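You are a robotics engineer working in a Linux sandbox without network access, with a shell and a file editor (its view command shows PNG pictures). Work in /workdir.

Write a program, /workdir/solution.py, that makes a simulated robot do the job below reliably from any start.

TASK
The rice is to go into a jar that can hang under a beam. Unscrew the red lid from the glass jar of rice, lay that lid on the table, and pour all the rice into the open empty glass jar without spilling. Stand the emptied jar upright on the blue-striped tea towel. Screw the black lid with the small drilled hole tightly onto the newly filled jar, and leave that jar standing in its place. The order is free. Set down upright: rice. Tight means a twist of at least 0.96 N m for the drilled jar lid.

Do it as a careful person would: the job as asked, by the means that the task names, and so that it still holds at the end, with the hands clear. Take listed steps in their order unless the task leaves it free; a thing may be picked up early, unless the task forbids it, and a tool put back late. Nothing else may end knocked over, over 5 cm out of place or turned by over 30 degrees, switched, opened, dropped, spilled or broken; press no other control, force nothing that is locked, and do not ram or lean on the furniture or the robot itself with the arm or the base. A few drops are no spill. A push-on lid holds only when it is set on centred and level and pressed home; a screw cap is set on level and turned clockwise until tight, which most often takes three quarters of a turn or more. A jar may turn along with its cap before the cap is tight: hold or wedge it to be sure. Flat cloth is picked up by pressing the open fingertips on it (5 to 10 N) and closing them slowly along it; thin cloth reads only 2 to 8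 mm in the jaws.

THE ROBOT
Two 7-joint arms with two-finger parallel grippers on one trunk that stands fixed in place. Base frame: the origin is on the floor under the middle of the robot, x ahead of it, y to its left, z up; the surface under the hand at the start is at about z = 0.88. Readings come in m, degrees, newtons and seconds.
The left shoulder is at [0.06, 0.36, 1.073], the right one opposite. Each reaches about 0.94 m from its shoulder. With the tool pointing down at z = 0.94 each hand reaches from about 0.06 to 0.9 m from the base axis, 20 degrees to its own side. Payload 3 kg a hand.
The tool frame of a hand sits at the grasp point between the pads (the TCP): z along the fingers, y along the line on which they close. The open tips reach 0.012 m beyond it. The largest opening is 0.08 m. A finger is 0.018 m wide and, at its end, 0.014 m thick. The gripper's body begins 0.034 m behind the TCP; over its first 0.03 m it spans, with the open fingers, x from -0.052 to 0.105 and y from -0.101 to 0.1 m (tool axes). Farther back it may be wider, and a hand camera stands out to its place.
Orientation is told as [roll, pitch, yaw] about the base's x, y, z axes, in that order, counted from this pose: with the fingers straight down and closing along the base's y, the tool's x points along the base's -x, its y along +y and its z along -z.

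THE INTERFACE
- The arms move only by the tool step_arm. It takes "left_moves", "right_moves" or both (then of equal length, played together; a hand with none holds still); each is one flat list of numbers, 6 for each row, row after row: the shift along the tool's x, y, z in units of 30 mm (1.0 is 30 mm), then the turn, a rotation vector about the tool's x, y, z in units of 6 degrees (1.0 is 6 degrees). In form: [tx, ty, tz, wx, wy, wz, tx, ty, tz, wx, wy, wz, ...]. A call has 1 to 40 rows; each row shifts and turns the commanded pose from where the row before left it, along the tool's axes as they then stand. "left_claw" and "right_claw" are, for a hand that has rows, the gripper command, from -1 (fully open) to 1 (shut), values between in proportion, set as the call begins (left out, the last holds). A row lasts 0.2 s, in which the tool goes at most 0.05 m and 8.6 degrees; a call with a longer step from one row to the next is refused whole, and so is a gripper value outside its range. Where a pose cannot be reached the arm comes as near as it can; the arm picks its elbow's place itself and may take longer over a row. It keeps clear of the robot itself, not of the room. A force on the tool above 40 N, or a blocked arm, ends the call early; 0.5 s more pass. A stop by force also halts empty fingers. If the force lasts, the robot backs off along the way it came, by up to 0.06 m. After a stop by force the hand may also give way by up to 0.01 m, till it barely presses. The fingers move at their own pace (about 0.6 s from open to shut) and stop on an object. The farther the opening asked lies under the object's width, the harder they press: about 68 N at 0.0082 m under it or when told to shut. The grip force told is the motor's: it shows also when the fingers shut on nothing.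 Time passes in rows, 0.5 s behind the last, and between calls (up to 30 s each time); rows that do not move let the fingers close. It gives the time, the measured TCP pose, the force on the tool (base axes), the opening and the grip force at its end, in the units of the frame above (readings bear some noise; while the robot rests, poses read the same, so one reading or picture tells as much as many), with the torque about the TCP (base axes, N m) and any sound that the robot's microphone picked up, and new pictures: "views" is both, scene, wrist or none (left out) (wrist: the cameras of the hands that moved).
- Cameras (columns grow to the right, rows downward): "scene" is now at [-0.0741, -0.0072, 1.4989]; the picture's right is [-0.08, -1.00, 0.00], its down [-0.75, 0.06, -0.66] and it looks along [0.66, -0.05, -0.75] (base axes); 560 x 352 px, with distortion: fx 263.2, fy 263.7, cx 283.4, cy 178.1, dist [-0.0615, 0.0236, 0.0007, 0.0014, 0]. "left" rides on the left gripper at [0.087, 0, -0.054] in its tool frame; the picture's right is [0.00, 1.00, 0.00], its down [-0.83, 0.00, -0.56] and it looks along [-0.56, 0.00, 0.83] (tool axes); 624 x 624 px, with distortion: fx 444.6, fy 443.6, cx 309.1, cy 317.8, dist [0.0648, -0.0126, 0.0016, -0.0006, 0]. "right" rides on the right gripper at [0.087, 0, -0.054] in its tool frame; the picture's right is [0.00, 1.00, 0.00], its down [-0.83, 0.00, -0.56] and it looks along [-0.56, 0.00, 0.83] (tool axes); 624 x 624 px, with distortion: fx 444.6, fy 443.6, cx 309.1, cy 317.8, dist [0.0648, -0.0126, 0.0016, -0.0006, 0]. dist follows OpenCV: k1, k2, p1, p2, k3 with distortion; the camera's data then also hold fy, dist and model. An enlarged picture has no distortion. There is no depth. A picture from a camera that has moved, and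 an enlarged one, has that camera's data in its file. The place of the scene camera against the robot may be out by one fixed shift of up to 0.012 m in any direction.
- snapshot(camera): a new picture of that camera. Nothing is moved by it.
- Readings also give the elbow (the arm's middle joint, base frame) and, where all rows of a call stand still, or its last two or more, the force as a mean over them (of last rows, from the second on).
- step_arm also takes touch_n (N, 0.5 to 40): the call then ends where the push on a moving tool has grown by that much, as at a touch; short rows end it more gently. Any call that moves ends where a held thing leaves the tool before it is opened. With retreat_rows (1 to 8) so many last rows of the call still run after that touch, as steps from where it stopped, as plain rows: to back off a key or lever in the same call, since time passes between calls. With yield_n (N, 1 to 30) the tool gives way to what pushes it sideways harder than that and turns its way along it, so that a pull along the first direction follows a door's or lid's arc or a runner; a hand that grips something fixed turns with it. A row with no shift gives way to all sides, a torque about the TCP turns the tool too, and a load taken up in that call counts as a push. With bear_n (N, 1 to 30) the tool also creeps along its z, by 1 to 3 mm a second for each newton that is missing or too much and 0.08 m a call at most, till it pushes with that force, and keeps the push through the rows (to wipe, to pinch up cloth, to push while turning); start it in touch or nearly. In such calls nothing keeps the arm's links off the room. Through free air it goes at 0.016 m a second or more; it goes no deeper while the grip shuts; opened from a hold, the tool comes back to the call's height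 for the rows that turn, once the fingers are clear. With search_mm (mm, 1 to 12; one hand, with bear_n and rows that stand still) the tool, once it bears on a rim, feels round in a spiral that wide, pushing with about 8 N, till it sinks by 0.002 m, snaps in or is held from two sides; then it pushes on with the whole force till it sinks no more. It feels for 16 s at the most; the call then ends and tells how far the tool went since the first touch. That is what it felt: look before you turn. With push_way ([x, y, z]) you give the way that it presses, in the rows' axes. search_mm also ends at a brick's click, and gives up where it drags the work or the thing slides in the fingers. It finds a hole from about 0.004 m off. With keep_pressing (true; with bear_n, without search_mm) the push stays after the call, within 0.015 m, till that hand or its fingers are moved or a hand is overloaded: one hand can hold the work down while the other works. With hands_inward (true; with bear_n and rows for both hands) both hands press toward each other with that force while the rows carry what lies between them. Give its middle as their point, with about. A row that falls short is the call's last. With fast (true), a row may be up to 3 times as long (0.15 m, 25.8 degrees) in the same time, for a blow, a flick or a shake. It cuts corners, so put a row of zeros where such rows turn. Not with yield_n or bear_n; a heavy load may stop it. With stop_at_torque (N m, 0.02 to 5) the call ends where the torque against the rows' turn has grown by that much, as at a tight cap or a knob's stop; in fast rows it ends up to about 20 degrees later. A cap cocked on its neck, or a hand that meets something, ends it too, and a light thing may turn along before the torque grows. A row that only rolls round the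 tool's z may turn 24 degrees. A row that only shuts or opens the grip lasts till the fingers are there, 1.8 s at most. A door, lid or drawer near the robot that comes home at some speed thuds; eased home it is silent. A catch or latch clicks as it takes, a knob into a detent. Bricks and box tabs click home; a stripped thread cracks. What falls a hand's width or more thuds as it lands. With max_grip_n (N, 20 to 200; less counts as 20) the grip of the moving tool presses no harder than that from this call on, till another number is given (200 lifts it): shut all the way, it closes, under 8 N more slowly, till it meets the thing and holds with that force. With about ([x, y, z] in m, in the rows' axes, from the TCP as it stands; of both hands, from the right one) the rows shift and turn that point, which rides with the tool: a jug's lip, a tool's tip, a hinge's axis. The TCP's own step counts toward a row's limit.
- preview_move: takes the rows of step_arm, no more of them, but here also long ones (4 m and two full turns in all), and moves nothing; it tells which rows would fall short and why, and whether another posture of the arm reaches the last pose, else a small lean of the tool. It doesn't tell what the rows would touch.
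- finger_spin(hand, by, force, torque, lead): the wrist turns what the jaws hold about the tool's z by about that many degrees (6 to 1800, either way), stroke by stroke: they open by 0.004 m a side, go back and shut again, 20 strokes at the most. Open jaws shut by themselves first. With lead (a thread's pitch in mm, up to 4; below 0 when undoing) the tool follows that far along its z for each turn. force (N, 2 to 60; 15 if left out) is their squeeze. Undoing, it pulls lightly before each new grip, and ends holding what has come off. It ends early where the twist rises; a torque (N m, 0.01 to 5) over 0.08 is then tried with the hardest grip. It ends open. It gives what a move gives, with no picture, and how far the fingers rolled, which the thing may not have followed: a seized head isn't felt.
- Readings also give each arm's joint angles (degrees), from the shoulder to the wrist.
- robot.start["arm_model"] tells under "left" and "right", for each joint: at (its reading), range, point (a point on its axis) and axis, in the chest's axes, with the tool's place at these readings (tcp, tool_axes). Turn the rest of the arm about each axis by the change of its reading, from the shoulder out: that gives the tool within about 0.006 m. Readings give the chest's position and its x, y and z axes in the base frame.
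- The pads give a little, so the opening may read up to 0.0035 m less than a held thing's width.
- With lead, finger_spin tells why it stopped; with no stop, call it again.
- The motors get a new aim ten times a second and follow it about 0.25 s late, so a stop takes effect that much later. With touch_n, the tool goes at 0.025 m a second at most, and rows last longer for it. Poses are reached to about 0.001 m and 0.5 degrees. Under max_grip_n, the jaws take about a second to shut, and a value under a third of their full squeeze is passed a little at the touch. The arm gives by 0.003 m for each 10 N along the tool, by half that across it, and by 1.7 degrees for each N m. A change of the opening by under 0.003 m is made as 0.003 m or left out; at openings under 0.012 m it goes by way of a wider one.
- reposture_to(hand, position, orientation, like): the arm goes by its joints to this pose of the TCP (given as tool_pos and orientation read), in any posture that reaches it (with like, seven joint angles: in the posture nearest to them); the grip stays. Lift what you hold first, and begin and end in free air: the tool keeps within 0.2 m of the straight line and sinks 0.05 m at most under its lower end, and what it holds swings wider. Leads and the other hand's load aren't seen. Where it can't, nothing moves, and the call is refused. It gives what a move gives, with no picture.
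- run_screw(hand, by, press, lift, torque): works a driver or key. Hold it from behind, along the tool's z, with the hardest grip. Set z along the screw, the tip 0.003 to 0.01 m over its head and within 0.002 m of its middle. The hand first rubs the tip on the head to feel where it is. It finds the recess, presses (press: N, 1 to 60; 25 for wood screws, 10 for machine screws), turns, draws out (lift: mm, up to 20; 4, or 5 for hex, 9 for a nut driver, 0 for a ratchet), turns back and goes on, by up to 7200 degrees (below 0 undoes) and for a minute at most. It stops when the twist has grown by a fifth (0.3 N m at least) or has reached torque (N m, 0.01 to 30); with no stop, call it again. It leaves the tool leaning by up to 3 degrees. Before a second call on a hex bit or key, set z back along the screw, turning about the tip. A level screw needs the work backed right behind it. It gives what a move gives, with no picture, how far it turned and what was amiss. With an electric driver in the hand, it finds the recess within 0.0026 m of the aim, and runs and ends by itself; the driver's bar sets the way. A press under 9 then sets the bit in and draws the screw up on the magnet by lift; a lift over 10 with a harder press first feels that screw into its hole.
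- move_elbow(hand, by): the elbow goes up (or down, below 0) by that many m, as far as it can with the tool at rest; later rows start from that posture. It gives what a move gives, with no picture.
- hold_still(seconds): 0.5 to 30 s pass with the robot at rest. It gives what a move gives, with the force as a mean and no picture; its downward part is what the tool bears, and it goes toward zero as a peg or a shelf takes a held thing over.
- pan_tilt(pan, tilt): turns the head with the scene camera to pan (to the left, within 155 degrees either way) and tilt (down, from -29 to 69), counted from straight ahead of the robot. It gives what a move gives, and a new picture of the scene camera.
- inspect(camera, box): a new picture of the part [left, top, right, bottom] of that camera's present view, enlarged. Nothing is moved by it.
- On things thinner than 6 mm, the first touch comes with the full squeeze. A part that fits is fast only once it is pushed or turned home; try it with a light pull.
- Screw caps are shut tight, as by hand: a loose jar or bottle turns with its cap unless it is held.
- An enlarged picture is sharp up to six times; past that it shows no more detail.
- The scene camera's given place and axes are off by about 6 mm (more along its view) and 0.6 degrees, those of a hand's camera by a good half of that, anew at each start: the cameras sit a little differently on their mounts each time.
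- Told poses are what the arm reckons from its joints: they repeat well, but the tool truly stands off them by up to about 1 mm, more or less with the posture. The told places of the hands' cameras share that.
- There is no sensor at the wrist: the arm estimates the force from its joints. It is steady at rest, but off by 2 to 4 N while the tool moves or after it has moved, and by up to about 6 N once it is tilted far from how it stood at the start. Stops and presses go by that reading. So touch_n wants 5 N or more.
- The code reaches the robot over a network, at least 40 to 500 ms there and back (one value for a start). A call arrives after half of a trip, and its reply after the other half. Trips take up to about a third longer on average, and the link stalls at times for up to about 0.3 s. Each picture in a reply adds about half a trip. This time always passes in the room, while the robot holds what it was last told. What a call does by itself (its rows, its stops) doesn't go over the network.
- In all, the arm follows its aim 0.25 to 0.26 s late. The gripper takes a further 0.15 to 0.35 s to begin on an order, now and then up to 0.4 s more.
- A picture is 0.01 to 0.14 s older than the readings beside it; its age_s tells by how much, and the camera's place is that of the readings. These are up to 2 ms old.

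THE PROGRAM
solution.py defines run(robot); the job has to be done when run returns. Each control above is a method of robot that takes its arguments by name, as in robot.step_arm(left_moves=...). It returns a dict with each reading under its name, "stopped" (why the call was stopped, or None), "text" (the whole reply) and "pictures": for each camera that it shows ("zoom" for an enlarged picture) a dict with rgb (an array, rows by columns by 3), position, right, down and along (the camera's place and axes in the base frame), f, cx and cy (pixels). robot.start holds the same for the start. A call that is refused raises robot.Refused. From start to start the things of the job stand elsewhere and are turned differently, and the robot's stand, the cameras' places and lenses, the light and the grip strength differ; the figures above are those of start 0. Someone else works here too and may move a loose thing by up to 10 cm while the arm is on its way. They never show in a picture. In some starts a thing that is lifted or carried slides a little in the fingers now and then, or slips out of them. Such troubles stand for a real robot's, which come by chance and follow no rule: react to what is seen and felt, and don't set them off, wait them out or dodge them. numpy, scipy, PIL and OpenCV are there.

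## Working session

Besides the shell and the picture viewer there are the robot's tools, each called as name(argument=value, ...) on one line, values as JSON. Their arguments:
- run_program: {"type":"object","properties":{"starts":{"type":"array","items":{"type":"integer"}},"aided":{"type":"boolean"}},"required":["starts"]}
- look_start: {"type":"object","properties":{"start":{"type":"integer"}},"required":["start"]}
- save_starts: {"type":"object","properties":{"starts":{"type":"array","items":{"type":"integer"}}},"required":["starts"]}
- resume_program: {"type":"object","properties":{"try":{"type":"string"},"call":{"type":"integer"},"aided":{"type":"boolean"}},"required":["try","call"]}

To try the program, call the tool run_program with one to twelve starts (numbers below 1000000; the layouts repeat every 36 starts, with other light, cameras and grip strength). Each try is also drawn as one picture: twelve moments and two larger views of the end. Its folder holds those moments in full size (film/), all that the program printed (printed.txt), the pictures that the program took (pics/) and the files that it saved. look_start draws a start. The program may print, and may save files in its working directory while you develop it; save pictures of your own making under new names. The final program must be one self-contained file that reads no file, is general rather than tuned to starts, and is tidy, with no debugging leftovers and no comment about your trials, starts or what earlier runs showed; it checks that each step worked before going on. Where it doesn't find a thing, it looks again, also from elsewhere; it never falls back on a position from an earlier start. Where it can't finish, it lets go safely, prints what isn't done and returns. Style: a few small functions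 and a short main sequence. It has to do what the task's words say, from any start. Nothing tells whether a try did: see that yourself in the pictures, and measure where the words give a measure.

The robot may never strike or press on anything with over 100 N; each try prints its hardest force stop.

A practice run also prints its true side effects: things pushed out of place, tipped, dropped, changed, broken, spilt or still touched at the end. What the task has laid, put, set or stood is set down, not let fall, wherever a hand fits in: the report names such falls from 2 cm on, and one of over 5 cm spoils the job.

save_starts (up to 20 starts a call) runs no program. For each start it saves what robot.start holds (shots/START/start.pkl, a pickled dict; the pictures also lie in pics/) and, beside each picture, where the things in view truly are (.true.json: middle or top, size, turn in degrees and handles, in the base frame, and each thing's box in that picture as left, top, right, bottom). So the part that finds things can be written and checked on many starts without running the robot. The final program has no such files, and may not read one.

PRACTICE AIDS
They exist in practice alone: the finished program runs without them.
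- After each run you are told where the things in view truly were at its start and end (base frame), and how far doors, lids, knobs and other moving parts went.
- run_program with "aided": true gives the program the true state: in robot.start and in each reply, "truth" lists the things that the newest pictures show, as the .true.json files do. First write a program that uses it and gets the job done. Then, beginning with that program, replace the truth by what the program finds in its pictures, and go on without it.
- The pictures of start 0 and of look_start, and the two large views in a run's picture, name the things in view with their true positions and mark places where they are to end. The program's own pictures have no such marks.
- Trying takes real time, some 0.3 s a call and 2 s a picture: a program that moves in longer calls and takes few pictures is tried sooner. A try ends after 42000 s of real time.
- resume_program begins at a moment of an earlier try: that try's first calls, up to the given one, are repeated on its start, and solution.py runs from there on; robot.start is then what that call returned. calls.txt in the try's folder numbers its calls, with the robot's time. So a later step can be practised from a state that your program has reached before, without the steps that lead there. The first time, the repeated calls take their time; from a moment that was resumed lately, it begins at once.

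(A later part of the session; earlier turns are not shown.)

```bash
cd /workdir; ls; wc -l src/*; cat src/5_job.py
```

```text
__pycache__
dev
pics
runs
shots
solution.py
src
start0
  178 src/1_base.py
  175 src/2_kin.py
  258 src/3_vision.py
  196 src/4_plan.py
  483 src/5_job.py
 1290 total
# ---------------------------------------------------------------- the job

def best(options, what):
    """The cheapest of some tuples that begin with a plan."""
    return first(sorted(options, key=lambda option: option[0].cost), what)


def first(options, what):
    for option in options:
        return option
    raise Trouble(f"there is no clear way to {what}")


def promise(options):
    """How many good plans there are among such tuples."""
    return sum(np.exp(-option[0].cost / 10) for option in options)


class Job:
    """The two arms, the things on the table, and what is done with them."""

    def __init__(self, robot):
        readings = dict(robot.start)
        self.arms = [Arm(robot, hand, readings) for hand in ("left", "right")]
        self.rice_jar = Thing("rice jar", "red", CLOSED_HEIGHT)
        self.new_jar = Thing("second jar", "glass", JAR_HEIGHT)
        self.red_lid = Thing("red lid", "red", LID_HEIGHT)
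        self.black_lid = Thing("black lid", "black", LID_HEIGHT)
        self.table = Table([self.rice_jar, self.new_jar, self.red_lid, self.black_lid])
        self.lookouts = itertools.cycle(LOOKOUTS)
        self.holder = None          # the arm that holds a jar from the side
        self.course = None          # the places that it is to pass over
        self.screwed = 0.0          # degrees that the black lid was turned

    # ---- moving about

    def other(self, arm):
        return self.arms[arm is self.arms[0]]

    def carrier(self, thing):
        return next((arm for arm in self.arms if arm.load is thing), None)

    def room(self, arm, but=(), other_postures=None):
        other = self.other(arm)
        postures = other.posture[None] if other_postures is None else np.array(other_postures)
        return Room(arm.links, self.table, other.links.balls(postures), but)

    def here(self, arm):
        return [Plan([[arm.pose]], [arm.posture])]

    def travel(self, arm, posture):
        if np.abs(arm.posture - posture).max() > 0.12:
            arm.travel(posture, self.room(arm))

    def start_plan(self, arm, plan):
        self.travel(arm, plan.postures[0])
        arm.move(plan.legs[0][0])

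    def rest(self, arm):
        """Set down what the hand carries, let go and take it out of the way."""
        if arm.load:
            with contextlib.suppress(Trouble):
                self.carry(arm, self.table.free_spots((arm.pose[:2, 3] + EASY_PLACE) / 2, 24))
        if arm.load:
            self.set_down(arm)
        if arm.read("width") < 0.078 or height_of(arm.pose) < 0.2:
            arm.jaws(False)
        if height_of(arm.pose) < 0.2:
            arm.move(*drawing_back(arm.pose))
        self.travel(arm, REST)

    def withdraw(self):
        """Rest both hands, the upper one first."""
        for arm in sorted(self.arms, key=lambda arm: arm.pose[2, 2]):
            for _ in range(ATTEMPTS):
                with contextlib.suppress(Trouble, arm.robot.Refused):
                    self.rest(arm)
                    break

    # ---- looking

    def look(self, arm, thing):
        """Measure a thing in a new picture; return how far it is from where it was thought to be."""
        picture, grid = arm.picture(), level_grid(thing.xy, 0.16, 0.0005)
        apart = self.table.distance_to_things(grid, [thing]) > 0.05
        doubt = arm.camera_doubt
        match, xy = max(locate(picture, grid, thing, raised, apart) for raised in {-doubt, 0, doubt})
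        if match < SURE:
            thing.xy = None
            self.table.blind.append(arm.pose)
            raise Trouble(f"the {thing.name} is not where it was")
        shift, thing.xy = np.linalg.norm(xy - thing.xy), np.array(xy)
        return shift

    def confirm(self, arm, thing, slack=0.012):
        if self.look(arm, thing) > slack:
            raise Trouble(f"the {thing.name} has moved")

    def survey(self):
        """Pictures of the table by each hand, from the side and from another lookout than last time."""
        pictures, lookout = [], next(self.lookouts)
        self.withdraw()
        for arm in self.arms:
            for posture in (lookout, REST):
                self.travel(arm, posture)
                pictures.append(arm.picture())
        return pictures

    def hover(self, thing, arms, plan_for=plan_reach, *details):
        """Bring the hand that has the best plan for a thing over it."""
        options = [(plan, arm) for arm in arms for plan in plan_for(self.room(arm, [thing], [REST]), thing, *details)]
        plan, arm = best(options, f"reach the {thing.name}")
        self.rest(self.other(arm))
        self.start_plan(arm, plan)
        return arm

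    def find(self, thing):
        """Search the table for a thing that has no known place, and check each guess from nearby."""
        for _ in LOOKOUTS:
            if thing.xy is None:
                for thing.xy in self.table.guesses(self.survey(), thing):
                    with contextlib.suppress(Trouble):
                        self.look(self.hover(thing, self.arms), thing)
                        return
                    thing.xy = None
        if thing.xy is None:
            raise Trouble(f"the {thing.name} is not to be found")

    def check(self, thing):
        """Look at a thing from above, and search for it if it is not there."""
        if thing.xy is not None:
            with contextlib.suppress(Trouble):
                self.look(self.hover(thing, self.arms), thing)
        self.find(thing)

    def looks_plain(self, thing):
        return is_plain(self.hover(thing, self.arms).picture(), thing)

    def is_capped(self, jar, lid):
        """Whether the lid is on the jar; one that slipped from the hand may have come to lie there."""
        self.find(jar)
        if lid.fell and lid.xy is None and self.looks_plain(jar):
            jar.colour, jar.top = lid.colour, CLOSED_HEIGHT
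        return jar.colour == lid.colour

    def calibrate(self, arm, thing):
        """Find how far the hand camera is off: that error turns with the hand, the thing does not."""
        self.confirm(self.hover(thing, [arm], plan_looking_round), thing, 0.02)
        poses, pictures = looking_round(arm.pose), []
        for pose in poses:
            arm.move(pose, turn=8)
            pictures.append(arm.picture())
        arm.camera_error, arm.camera_doubt = arm.camera_error + camera_error(pictures, poses, thing), 0

    # ---- handling

    def pick(self, arm, thing, grip):
        """Take a thing by its top, from the hand's place over it."""
        self.confirm(arm, thing)
        goal = from_above(thing.xy, grip.height, heading_of(arm.pose[:3, 0]))
        arm.move(at_height(goal, thing.top + 0.04), at_height(goal, thing.top + 0.03))
        arm.move(goal, reach=0.004, touch_n=8)
        if height_of(arm.pose) > grip.height + 0.003:
            raise Trouble(f"the fingers did not get round the {thing.name}")
        arm.jaws(True)
        arm.load, arm.grip, thing.xy = thing, grip, None

    def carry(self, arm, spots):
        """Bring the hand's load over one of the spots, an early one in the list if it can."""
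        plans = (plan for some in np.array_split(spots, 5)
                 for plan in plan_set_down(self.here(arm), self.room(arm), some, arm.grip))
        arm.move(*first(plans, f"set the {arm.load.name} down").legs[1])

    def set_down(self, arm):
        arm.touch_down(arm.grip.height)
        arm.load.xy = (arm.pose @ [0, 0, HOLD_SHORT, 1])[:2]
        arm.jaws(False)
        arm.move(*drawing_back(arm.pose))

    def shift(self, thing, grip, spots):
        """Carry a thing by its top to one of the spots."""
        arm = self.hover(thing, self.arms, plan_shift, grip, spots)
        self.pick(arm, thing, grip)
        self.carry(arm, spots)
        self.set_down(arm)
        self.check(thing)

    def turn_over(self, lid):
        """Pass a lid to the other hand, which takes it by its far face and lays it down."""
        giver = self.hover(lid, self.arms, plan_pick, BY_EDGE)
        taker, spots = self.other(giver), self.table.free_spots(EASY_PLACE, 16, [lid])
        offer, take = first(((offer, take) for spot in spots for offer in plan_offer(self.room(giver, [lid]), spot)
                             for take in plan_take(self.room(taker, [lid], offer.postures), offer.legs[0][0])),
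                            f"turn the {lid.name} over")
        self.pick(giver, lid, BY_EDGE)
        giver.move(at_height(giver.pose, LOOK_HEIGHT))
        self.start_plan(giver, offer)
        self.start_plan(taker, take)
        taker.move(*take.legs[1], reach=0.005)
        taker.jaws(True)
        giver.jaws(False)
        taker.load, taker.grip, lid.xy = lid, BY_EDGE, taker.pose[:2, 3]
        self.set_down(self.hover(lid, [taker], plan_pick, BY_EDGE))
        self.check(lid)

    def plan_hold(self, jar):
        """Ways to hold a jar for all that is still to be done with it: (plan, holder, the other hand's plan)."""
        found = []
        for holder, twister in (self.arms, self.arms[::-1]):
            room = self.room(holder, [jar], [REST])
            holds = plan_grasp(room, jar.xy)
            tops = {id(hold.postures[1]): plan_reach(self.room(twister, [jar], hold.postures[1:2]), jar, TWISTING,
                                                     [heading_of(hold.legs[0][0][:3, 2])]) for hold in holds}
            holds = [hold for hold in holds if tops[id(hold.postures[1])]]
            if jar is self.rice_jar:
                holds = plan_pour(holds, room, self.new_jar.xy)
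            for hold in holds[:12]:
                top = tops[id(hold.postures[1])][0]
                found.append((Plan(hold.legs, hold.postures, hold.cost + top.cost), holder, top))
        return found

    def ease(self, jar, xy):
        """How easily a jar is carried to xy, times how many good ways there would be to hold it there."""
        shifts = [plan for arm in self.arms for plan in plan_shift(self.room(arm, [jar], [REST]), jar, BY_NECK, [xy])]
        place, jar.xy = jar.xy, xy
        holds = self.plan_hold(jar)
        jar.xy = place
        return promise(holds) * max((np.exp(-plan.cost / 5) for plan in shifts), default=0)

    def relocate(self, jar, to_beat=0.0):
        """Carry a jar to the free place where it is easiest to hold, if there is one that is easy enough."""
        spots = [spot for spot in self.table.free_spots(EASY_PLACE, 10, [jar]) if np.linalg.norm(spot - jar.xy) > 0.03]
        eases = [self.ease(jar, spot) for spot in spots]
        if max(eases, default=0) > to_beat:
            if jar is self.new_jar and jar.home is None:
                jar.home = jar.xy
            self.shift(jar, BY_NECK, [spots[np.argmax(eases)]])

    def can_take(self, lid):
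        return any(plan_pick(self.room(arm, [lid], [REST]), lid, BY_EDGE) for arm in self.arms)

    def make_room(self, lid):
        """Find a lid, and carry away a jar that leaves the hands no room to take it."""
        self.find(lid)
        for jar in self.table.standing([self.red_lid, self.black_lid]):
            if np.linalg.norm(jar.xy - lid.xy) < ELBOW_ROOM and not self.can_take(lid):
                self.relocate(jar)

    def bring_in_reach(self, jar):
        """The best way to hold a jar; if there is no good one, it is first carried to a better place."""
        holds = self.plan_hold(jar)
        if all(plan.cost > POOR for plan, _, _ in holds):
            self.relocate(jar, promise(holds))
            holds = self.plan_hold(jar)
        return best(holds, f"hold the {jar.name}")

    def hold(self, jar):
        """Take a jar from the side while the other hand watches it from above."""
        self.find(jar)
        hold, holder, top = self.bring_in_reach(jar)
        twister, heading = self.other(holder), heading_of(hold.legs[0][0][:3, 2])
        self.rest(twister)
        self.start_plan(holder, hold)
        self.confirm(holder, jar)
        holder.move(hold.legs[1][0])
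        self.start_plan(twister, top)
        self.confirm(twister, jar)
        holder.move(from_side(jar.xy, heading, back=0.05), from_side(jar.xy, heading), reach=0.01)
        holder.jaws(True)
        self.confirm(twister, jar)
        self.holder, self.course = holder, holder.links.balls(np.array(hold.postures))[:, FOREARM:, :2]
        return twister, heading

    def regrip(self, arm, jar, heading):
        """Take a jar's lid afresh."""
        arm.jaws(False)
        arm.move(from_above(jar.xy, max(LID_GRIP, height_of(arm.pose)), heading), turn=8)
        arm.move(from_above(jar.xy, LID_GRIP, heading), reach=0.005)
        arm.jaws(True)
        if arm.read("width") < 2 * LID_RADIUS - 0.003:
            raise Trouble(f"there is no lid on the {jar.name}")

    def unscrew(self, jar, lid):
        """Turn a lid stroke by stroke until a light pull lifts it off."""
        twister, heading = self.hold(jar)
        twister.move(from_above(jar.xy, jar.top + 0.03, heading - STROKE))
        for stroke in range(10):
            self.regrip(twister, jar, heading - STROKE)
            twister.step([[0, 0, 0, 0, 0, -STROKE / 42]] * 14)
            if stroke and not twister.move(shifted(twister.pose, 0.012 * UP), reach=0.003, touch_n=8) and twister.holds:
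                jar.colour, jar.top, twister.load, twister.grip = "glass", JAR_HEIGHT, lid, BY_EDGE
                return twister.move(at_height(twister.pose, OVER_JARS))
        raise Trouble(f"the {lid.name} does not come off")

    def lay_down(self, lid):
        """Lay a lid where the side hand is not going to pass; one that fell is picked up and laid anew."""
        arm = self.carrier(lid)
        if arm:
            spots = self.table.free_spots(arm.links.points[0, :2], 40)
            self.carry(arm, sorted(spots, key=lambda spot: np.linalg.norm(self.course - spot, axis=-1).min() < 0.11))
            self.set_down(arm)
            arm.move(at_height(arm.pose, lid.top + LOOK_HEIGHT))
            self.confirm(arm, lid)
        else:
            self.make_room(lid)
            if self.can_take(lid):
                self.shift(lid, BY_EDGE, self.table.free_spots(lid.xy, 6, [lid]))

    def cap(self, jar, lid):
        """Fetch a lid and let it sink over a jar's neck."""
        arm = self.hover(lid, self.arms, plan_fetch, jar)
        self.pick(arm, lid, BY_EDGE)
        arm.move(*first(plan_cap(self.here(arm), self.room(arm, [jar]), jar), f"bring the {lid.name}").legs[1])
        self.confirm(arm, jar, 0.03)
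        arm.move(placed(arm.pose, jar.xy, jar.top + 0.03, 0))
        arm.touch_down(LID_GRIP)
        touch = height_of(arm.pose)
        if touch > SEATED:
            arm.seat()
        if height_of(arm.pose) > max(SEATED, touch - 0.003):
            undone = placed(arm.pose, arm.pose[:2, 3], height_of(arm.pose), STROKE)     # in case the thread caught
            arm.move(undone, at_height(undone, OVER_JARS))
            raise Trouble(f"the {lid.name} does not sink over the neck")
        arm.jaws(False)
        jar.colour, jar.top = lid.colour, CLOSED_HEIGHT
        arm.move(at_height(arm.pose, jar.top + LOOK_HEIGHT))
        self.look(arm, jar)

    def plan_watched_pours(self, holder):
        """Yield plans to pour from the held jar, each with one for the free hand to watch the second jar."""
        target = self.new_jar
        for pour in plan_pour(self.here(holder), self.room(holder, [self.rice_jar]), target.xy):
            postures = [pour.postures[1][None]]
            for pose in pour.legs[2][:len(TILTS)]:
                postures.append(holder.links.follow(postures[-1], pose[None], 4)[0])
            blockers = holder.links.balls(postures[LAST_LOOK], BY_SIDE.balls)[0]
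            for view in plan_watch(self.room(self.other(holder), other_postures=np.vstack(postures)), target, blockers):
                yield pour, view

    def tip(self, holder, view, width):
        """Empty the held jar into the one beside it, aiming anew at each tilt, and right it again."""
        beside, place, slip = holder.pose, self.new_jar.xy, np.eye(4)
        try:
            holder.move(*tipping(beside, place, TILTS[:LAST_LOOK]), turn=4)
            self.start_plan(self.other(holder), view)
            self.confirm(self.other(holder), self.new_jar, 0.009)
            for stage in range(LAST_LOOK, len(TILTS)):
                slip = slip_of(holder, slip, holder.read("width") > width + 0.001)
                holder.grip = BY_SIDE._replace(height=HOLD_HEIGHT + max(slip[0, 3], 0))
                if stage == LAST_LOOK and slip[0, 3] > 0.018:
                    raise Trouble("the rice jar has slid too far in the hand")
                holder.move(*tipping(beside, place, TILTS[stage - 1:stage + 1]) @ slip, turn=1.2)
            holder.call("hold_still", seconds=1.5)
        finally:
            tilt = np.degrees(np.arccos(holder.pose[2, 0]))
            holder.move(*tipping(beside, place, [at for at in TILTS[:0:-1] if at < tilt] + [0]) @ slip)

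    # ---- the steps

    def look_round(self):
        """Find the things, map the table, and calibrate the hand cameras on the lids."""
        pictures, things = self.survey(), [self.rice_jar, self.black_lid, self.new_jar]
        for thing in things:
            thing.xy = next(self.table.guesses(pictures, thing))
        self.table.see_towel(pictures)
        self.table.see_clutter(pictures)
        for thing in things[:2]:
            self.check(thing)
        for arm in self.arms:
            shoulder = arm.links.points[0, :2]
            self.calibrate(arm, min(things[:2], key=lambda thing: abs(np.linalg.norm(thing.xy - shoulder) - 0.45)))
        self.check(self.new_jar)

    def open_jar(self):
        """Take the red lid off, once the second jar stands where it can be worked on, and lay it down."""
        if self.is_capped(self.rice_jar, self.red_lid):
            self.find(self.new_jar)
            if not all(plan_reach(self.room(arm, other_postures=[REST]), self.new_jar) for arm in self.arms):
                self.bring_in_reach(self.new_jar)
            self.unscrew(self.rice_jar, self.red_lid)
        self.lay_down(self.red_lid)

    def pour(self):
        """Empty the rice jar into the second jar while the free hand watches; tip it again if grains stay."""
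        jar, target = self.rice_jar, self.new_jar
        self.find(target)
        if not (self.holder and self.holder.holds):
            self.hold(jar)
        holder, watcher = self.holder, self.other(self.holder)
        self.rest(watcher)
        plan, view = next(self.plan_watched_pours(holder), (None, None))
        if plan is None:
            self.withdraw()
            self.relocate(jar)
            raise Trouble("there was no clear way to pour from that place")
        holder.load, holder.grip, jar.xy = jar, BY_SIDE, None
        width = holder.read("width")
        holder.move(*plan.legs[1])
        for _ in range(3):
            self.tip(holder, view, width)
            picture = watcher.picture()
            if not shows_rice(picture, target.xy):
                self.table.blind.append(watcher.pose)
                raise Trouble("no rice shows in the second jar")
            if not shows_grains(picture, holder, target.xy):
                return
        print("Specks still show in the rice jar: a few grains may have stayed in it.")

    def stand_on_towel(self):
        """Set the emptied jar on the towel, by its neck if it was left elsewhere, and see that it stands there."""
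        jar, holder = self.rice_jar, self.carrier(self.rice_jar)
        if holder:
            self.rest(self.other(holder))
            self.carry(holder, self.table.towel_spots())
            self.set_down(holder)
            self.look(holder, jar)
        else:
            self.find(jar)
            self.shift(jar, BY_NECK, self.table.towel_spots())
        self.table.see_towel(self.survey())
        if not self.table.on_towel(jar.xy):
            raise Trouble("the emptied jar is not on the towel")
        jar.home = jar.xy

    def set_lid_on(self):
        """Set the black lid on the filled jar, turning it over first if it fell on its back."""
        jar, lid = self.new_jar, self.black_lid
        if not self.is_capped(jar, lid):
            self.make_room(lid)
            if lid.fell and not self.looks_plain(lid):
                self.turn_over(lid)
            self.cap(jar, lid)

    def tighten(self):
        """Screw the black lid down until one of the hands feels it tight."""
        jar = self.new_jar
        twister, heading = self.hold(jar)
        twister.move(from_above(jar.xy, jar.top + 0.03, heading + STROKE))
        for stroke in range(9):
            self.regrip(twister, jar, heading + STROKE)
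            if stroke == 4:
                twister.seat()
            start, slack = twister.pose, self.holder.read("wrist_torque")[2]
            stopped = twister.step([[0, 0, 0, 0, 0, STROKE / 84]] * 28, bear_n=8, stop_at_torque=TIGHT)
            self.screwed += np.degrees(spin_between(twister.pose, start)[2])
            if self.screwed > 75 and (stopped or abs(self.holder.read("wrist_torque")[2] - slack) > 1.15):
                return self.withdraw()
        raise Trouble("the black lid does not get tight")

    def put_back(self):
        """See that both jars stand where they belong, and take the hands clear."""
        self.check(self.new_jar)
        for jar in (self.new_jar, self.rice_jar):
            self.find(jar)
            if jar.astray:
                self.shift(jar, BY_NECK, [jar.home])
            if jar.astray:
                raise Trouble(f"the {jar.name} is not in its place")
        self.withdraw()


def run(robot):
    warnings.filterwarnings("ignore", message="Gimbal lock")
    job = Job(robot)
    steps = [("finding the things", job.look_round),
             ("unscrewing the red lid and laying it down", job.open_jar),
             ("pouring the rice", job.pour),
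             ("standing the emptied jar on the towel", job.stand_on_towel),
             ("setting the black lid on", job.set_lid_on),
             ("tightening the black lid", job.tighten),
             ("leaving the filled jar in its place", job.put_back)]
    for index, (name, step) in enumerate(steps):
        for _ in range(ATTEMPTS):
            try:
                step()
                break
            except (Trouble, robot.Refused) as trouble:
                print(f"While {name}: {trouble}.")
                job.withdraw()
        else:
            print("Not done:", "; ".join(name for name, _ in steps[index:]))
            return
    print("Done.")
```

```bash
cd /workdir; cat src/1_base.py
```

```text
"""Refill the rice into the empty jar, close that jar and stand the emptied one on the towel.

One hand holds a jar from the side while the other looks and works from above.
Poses are 4x4 matrices in the base frame, heights are counted from the table top,
and headings are degrees about the vertical.
"""
import contextlib
import copy
import itertools
import warnings
from collections import namedtuple
from dataclasses import dataclass, replace

import cv2
import numpy as np
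from scipy import ndimage
from scipy.spatial.distance import cdist
from scipy.spatial.transform import Rotation

TABLE = 0.88
JAR_RADIUS, JAR_HEIGHT, RIM_RADIUS = 0.036, 0.125, 0.030
LID_RADIUS, LID_HEIGHT, CLOSED_HEIGHT = 0.0335, 0.011, 0.127
HOLD_HEIGHT = 0.062     # where the side hand takes a jar
HOLD_SHORT = 0.004      # its TCP stays this far short of the jar's axis
LOOK_HEIGHT = 0.14      # TCP over a thing while the hand camera measures it
STANDOFF = 0.07         # the side hand comes down this far behind a jar
CARRY_LIFT = 0.04
OVER_JARS = 0.185       # TCP height at which a carried lid clears the jars and the side hand
LOWEST = 0.014          # TCP height that keeps the fingertips just off the table
TURNS = range(-90, 91, 30)
TILTS = list(range(0, 166, 15))
LAST_LOOK = 5           # so many of those tilts are safe before the rice runs
LID_GRIP = 0.128        # TCP height for twisting a lid on a jar
SEATED = 0.1355         # TCP height under which a carried lid has sunk over the neck
ELBOW_ROOM = 0.13       # between things on the table
EASY_PLACE = (0.42, -0.1)
ATTEMPTS = 5
STROKE = 28             # degrees each way that the two hands leave each other for twisting
SURE = 0.44             # the likeness from which a thing counts as seen
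TIGHT = 1.4             # N m, with a reserve over the 0.96 asked
REST = np.radians([-25, -12, 0, 92, 0, 100, -115])      # hand high at its side, camera looking inward
LOOKOUTS = np.radians([[50, -46, 0, 116, 0, 110, 50], [35, -15, 0, 92, 0, 105, 5]])
UP = np.array([0.0, 0.0, 1.0])


class Trouble(Exception):
    """A step did not work."""


@dataclass(eq=False)
class Thing:
    """A jar or lid, told by its round top."""
    name: str
    colour: str                 # "red", "black" or "glass"
    top: float
    xy: np.ndarray = None       # None while it does not stand on the table
    home: np.ndarray = None     # where a jar has to end, once that may differ from where it stands
    fell: bool = False          # a lid that fell may lie either way up

    @property
    def astray(self):
        return self.home is not None and np.linalg.norm(self.xy - self.home) > 0.015


# ---------------------------------------------------------------- poses

def towards(heading):
    return np.array([np.cos(np.radians(heading)), np.sin(np.radians(heading)), 0.0])


def heading_of(way):
    return np.degrees(np.arctan2(way[1], way[0]))


def make_pose(position, x, z):
    return np.vstack([np.column_stack([x, np.cross(z, x), z, position]), [0, 0, 0, 1]])


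def rim_points(xy, height, count):
    return np.array([[*xy, TABLE + height] + RIM_RADIUS * towards(360 * i / count) for i in range(count)])


def from_above(xy, height, heading):
    """Fingers down, with the hand camera on the side of the heading."""
    return make_pose([*xy, TABLE + height], towards(heading), -UP)


def from_side(xy, heading, lift=0.0, back=0.0):
    """Fingers level along the heading, camera on top, round a jar at xy."""
    way = towards(heading)
    return make_pose([*xy, TABLE + HOLD_HEIGHT + lift] - (HOLD_SHORT + back) * way, UP, way)


def shifted(pose, by):
    moved = pose.copy()
    moved[:3, 3] += by
    return moved


def advanced(pose, by):
    return shifted(pose, by * pose[:3, 2])


def height_of(pose):
    return pose[2, 3] - TABLE


def at_height(pose, height):
    return shifted(pose, (height - height_of(pose)) * UP)


def placed(pose, xy, height, turn):
    """The pose turned about the vertical and brought to another place."""
    spin = Rotation.from_euler("z", turn, degrees=True).as_matrix()
    return make_pose([*xy, TABLE + height], spin @ pose[:3, 0], spin @ pose[:3, 2])


def drawing_back(pose):
    """Poses that take an open hand off a thing: back along the fingers, then up."""
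    back = advanced(pose, -STANDOFF)
    return [back, at_height(back, max(height_of(back) + 0.07, 0.22))]


def looking_round(pose):
    """Poses that show the thing under a hand from other sides and from farther back."""
    turned = [placed(pose, pose[:2, 3], height_of(pose), turn) for turn in (60, -60, 0)]
    return [*turned, shifted(pose, 0.12 * pose[:3, 0])]


def pouring(xy, heading, side, tilt):
    """Side hand rolled so that its jar tips into the jar at xy."""
    way, angle = towards(heading + 90 * side), np.radians(tilt)
    before = np.interp(tilt, [0, 45, 75, 135, 165], [0.075, 0.035, 0.016, 0.014, 0.02])
    over = np.interp(tilt, [0, 45, 75, 105, 135, 165], [CARRY_LIFT, 0.035, 0.018, 0.009, 0.009, 0.022])
    axis = UP * np.cos(angle) + way * np.sin(angle)
    to_lip = (JAR_HEIGHT - HOLD_HEIGHT) * axis + LID_RADIUS * (way * np.cos(angle) - UP * np.sin(angle))
    lip = [*xy, TABLE + JAR_HEIGHT + over] - before * way
    return make_pose(lip - to_lip - HOLD_SHORT * towards(heading), axis, towards(heading))


def tipping(pose, xy, tilts):
    """Pouring poses at these tilts for a hand that has come beside the jar at xy."""
    side = -np.sign(pose[:2, 1] @ (xy - pose[:2, 3]))
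    return np.array([pouring(xy, heading_of(pose[:3, 2]), side, tilt) for tilt in tilts])


def spin_between(first, last):
    return Rotation.from_matrix(last[..., :3, :3] @ np.swapaxes(first[..., :3, :3], -1, -2)).as_rotvec()


def blend(first, last, share):
    """The pose, or poses, that share of the way from first to last."""
    poses = first + share * (last - first)
    poses[..., :3, :3] = Rotation.from_rotvec(share * spin_between(first, last)).as_matrix() @ first[..., :3, :3]
    return poses


def shares(first, last, reach, turn):
    """Even shares of the way from first to last, in steps of at most reach m and turn degrees."""
    length = np.linalg.norm((last - first)[..., :3, 3], axis=-1).max()
    angle = np.degrees(np.linalg.norm(spin_between(first, last), axis=-1).max())
    count = int(max(length / reach, angle / turn)) + 1
    return np.arange(1, count + 1) / count


def unlike(poses, pose):
    """How much some poses differ from one; 1 stands for about 0.07 m or 40 degrees."""
    return np.linalg.norm((poses - pose) * [1, 1, 1, 15], axis=(-2, -1))


def ways(first, last):
    """Legs that rise, cross over and sink to the last pose: straight, round either side, or higher up."""
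    across = towards(heading_of((last - first)[:3, 3]) + 90)
    for aside, higher in [(aside, 0) for aside in np.linspace(-0.2, 0.2, 7)] + [(0, 0.05), (0, 0.11)]:
        start, end = (at_height(pose, max(height_of(first), height_of(last)) + higher) for pose in (first, last))
        yield [start, *(shifted(blend(start, end, share), aside * across) for share in (0.3, 0.7)), end, last]
```

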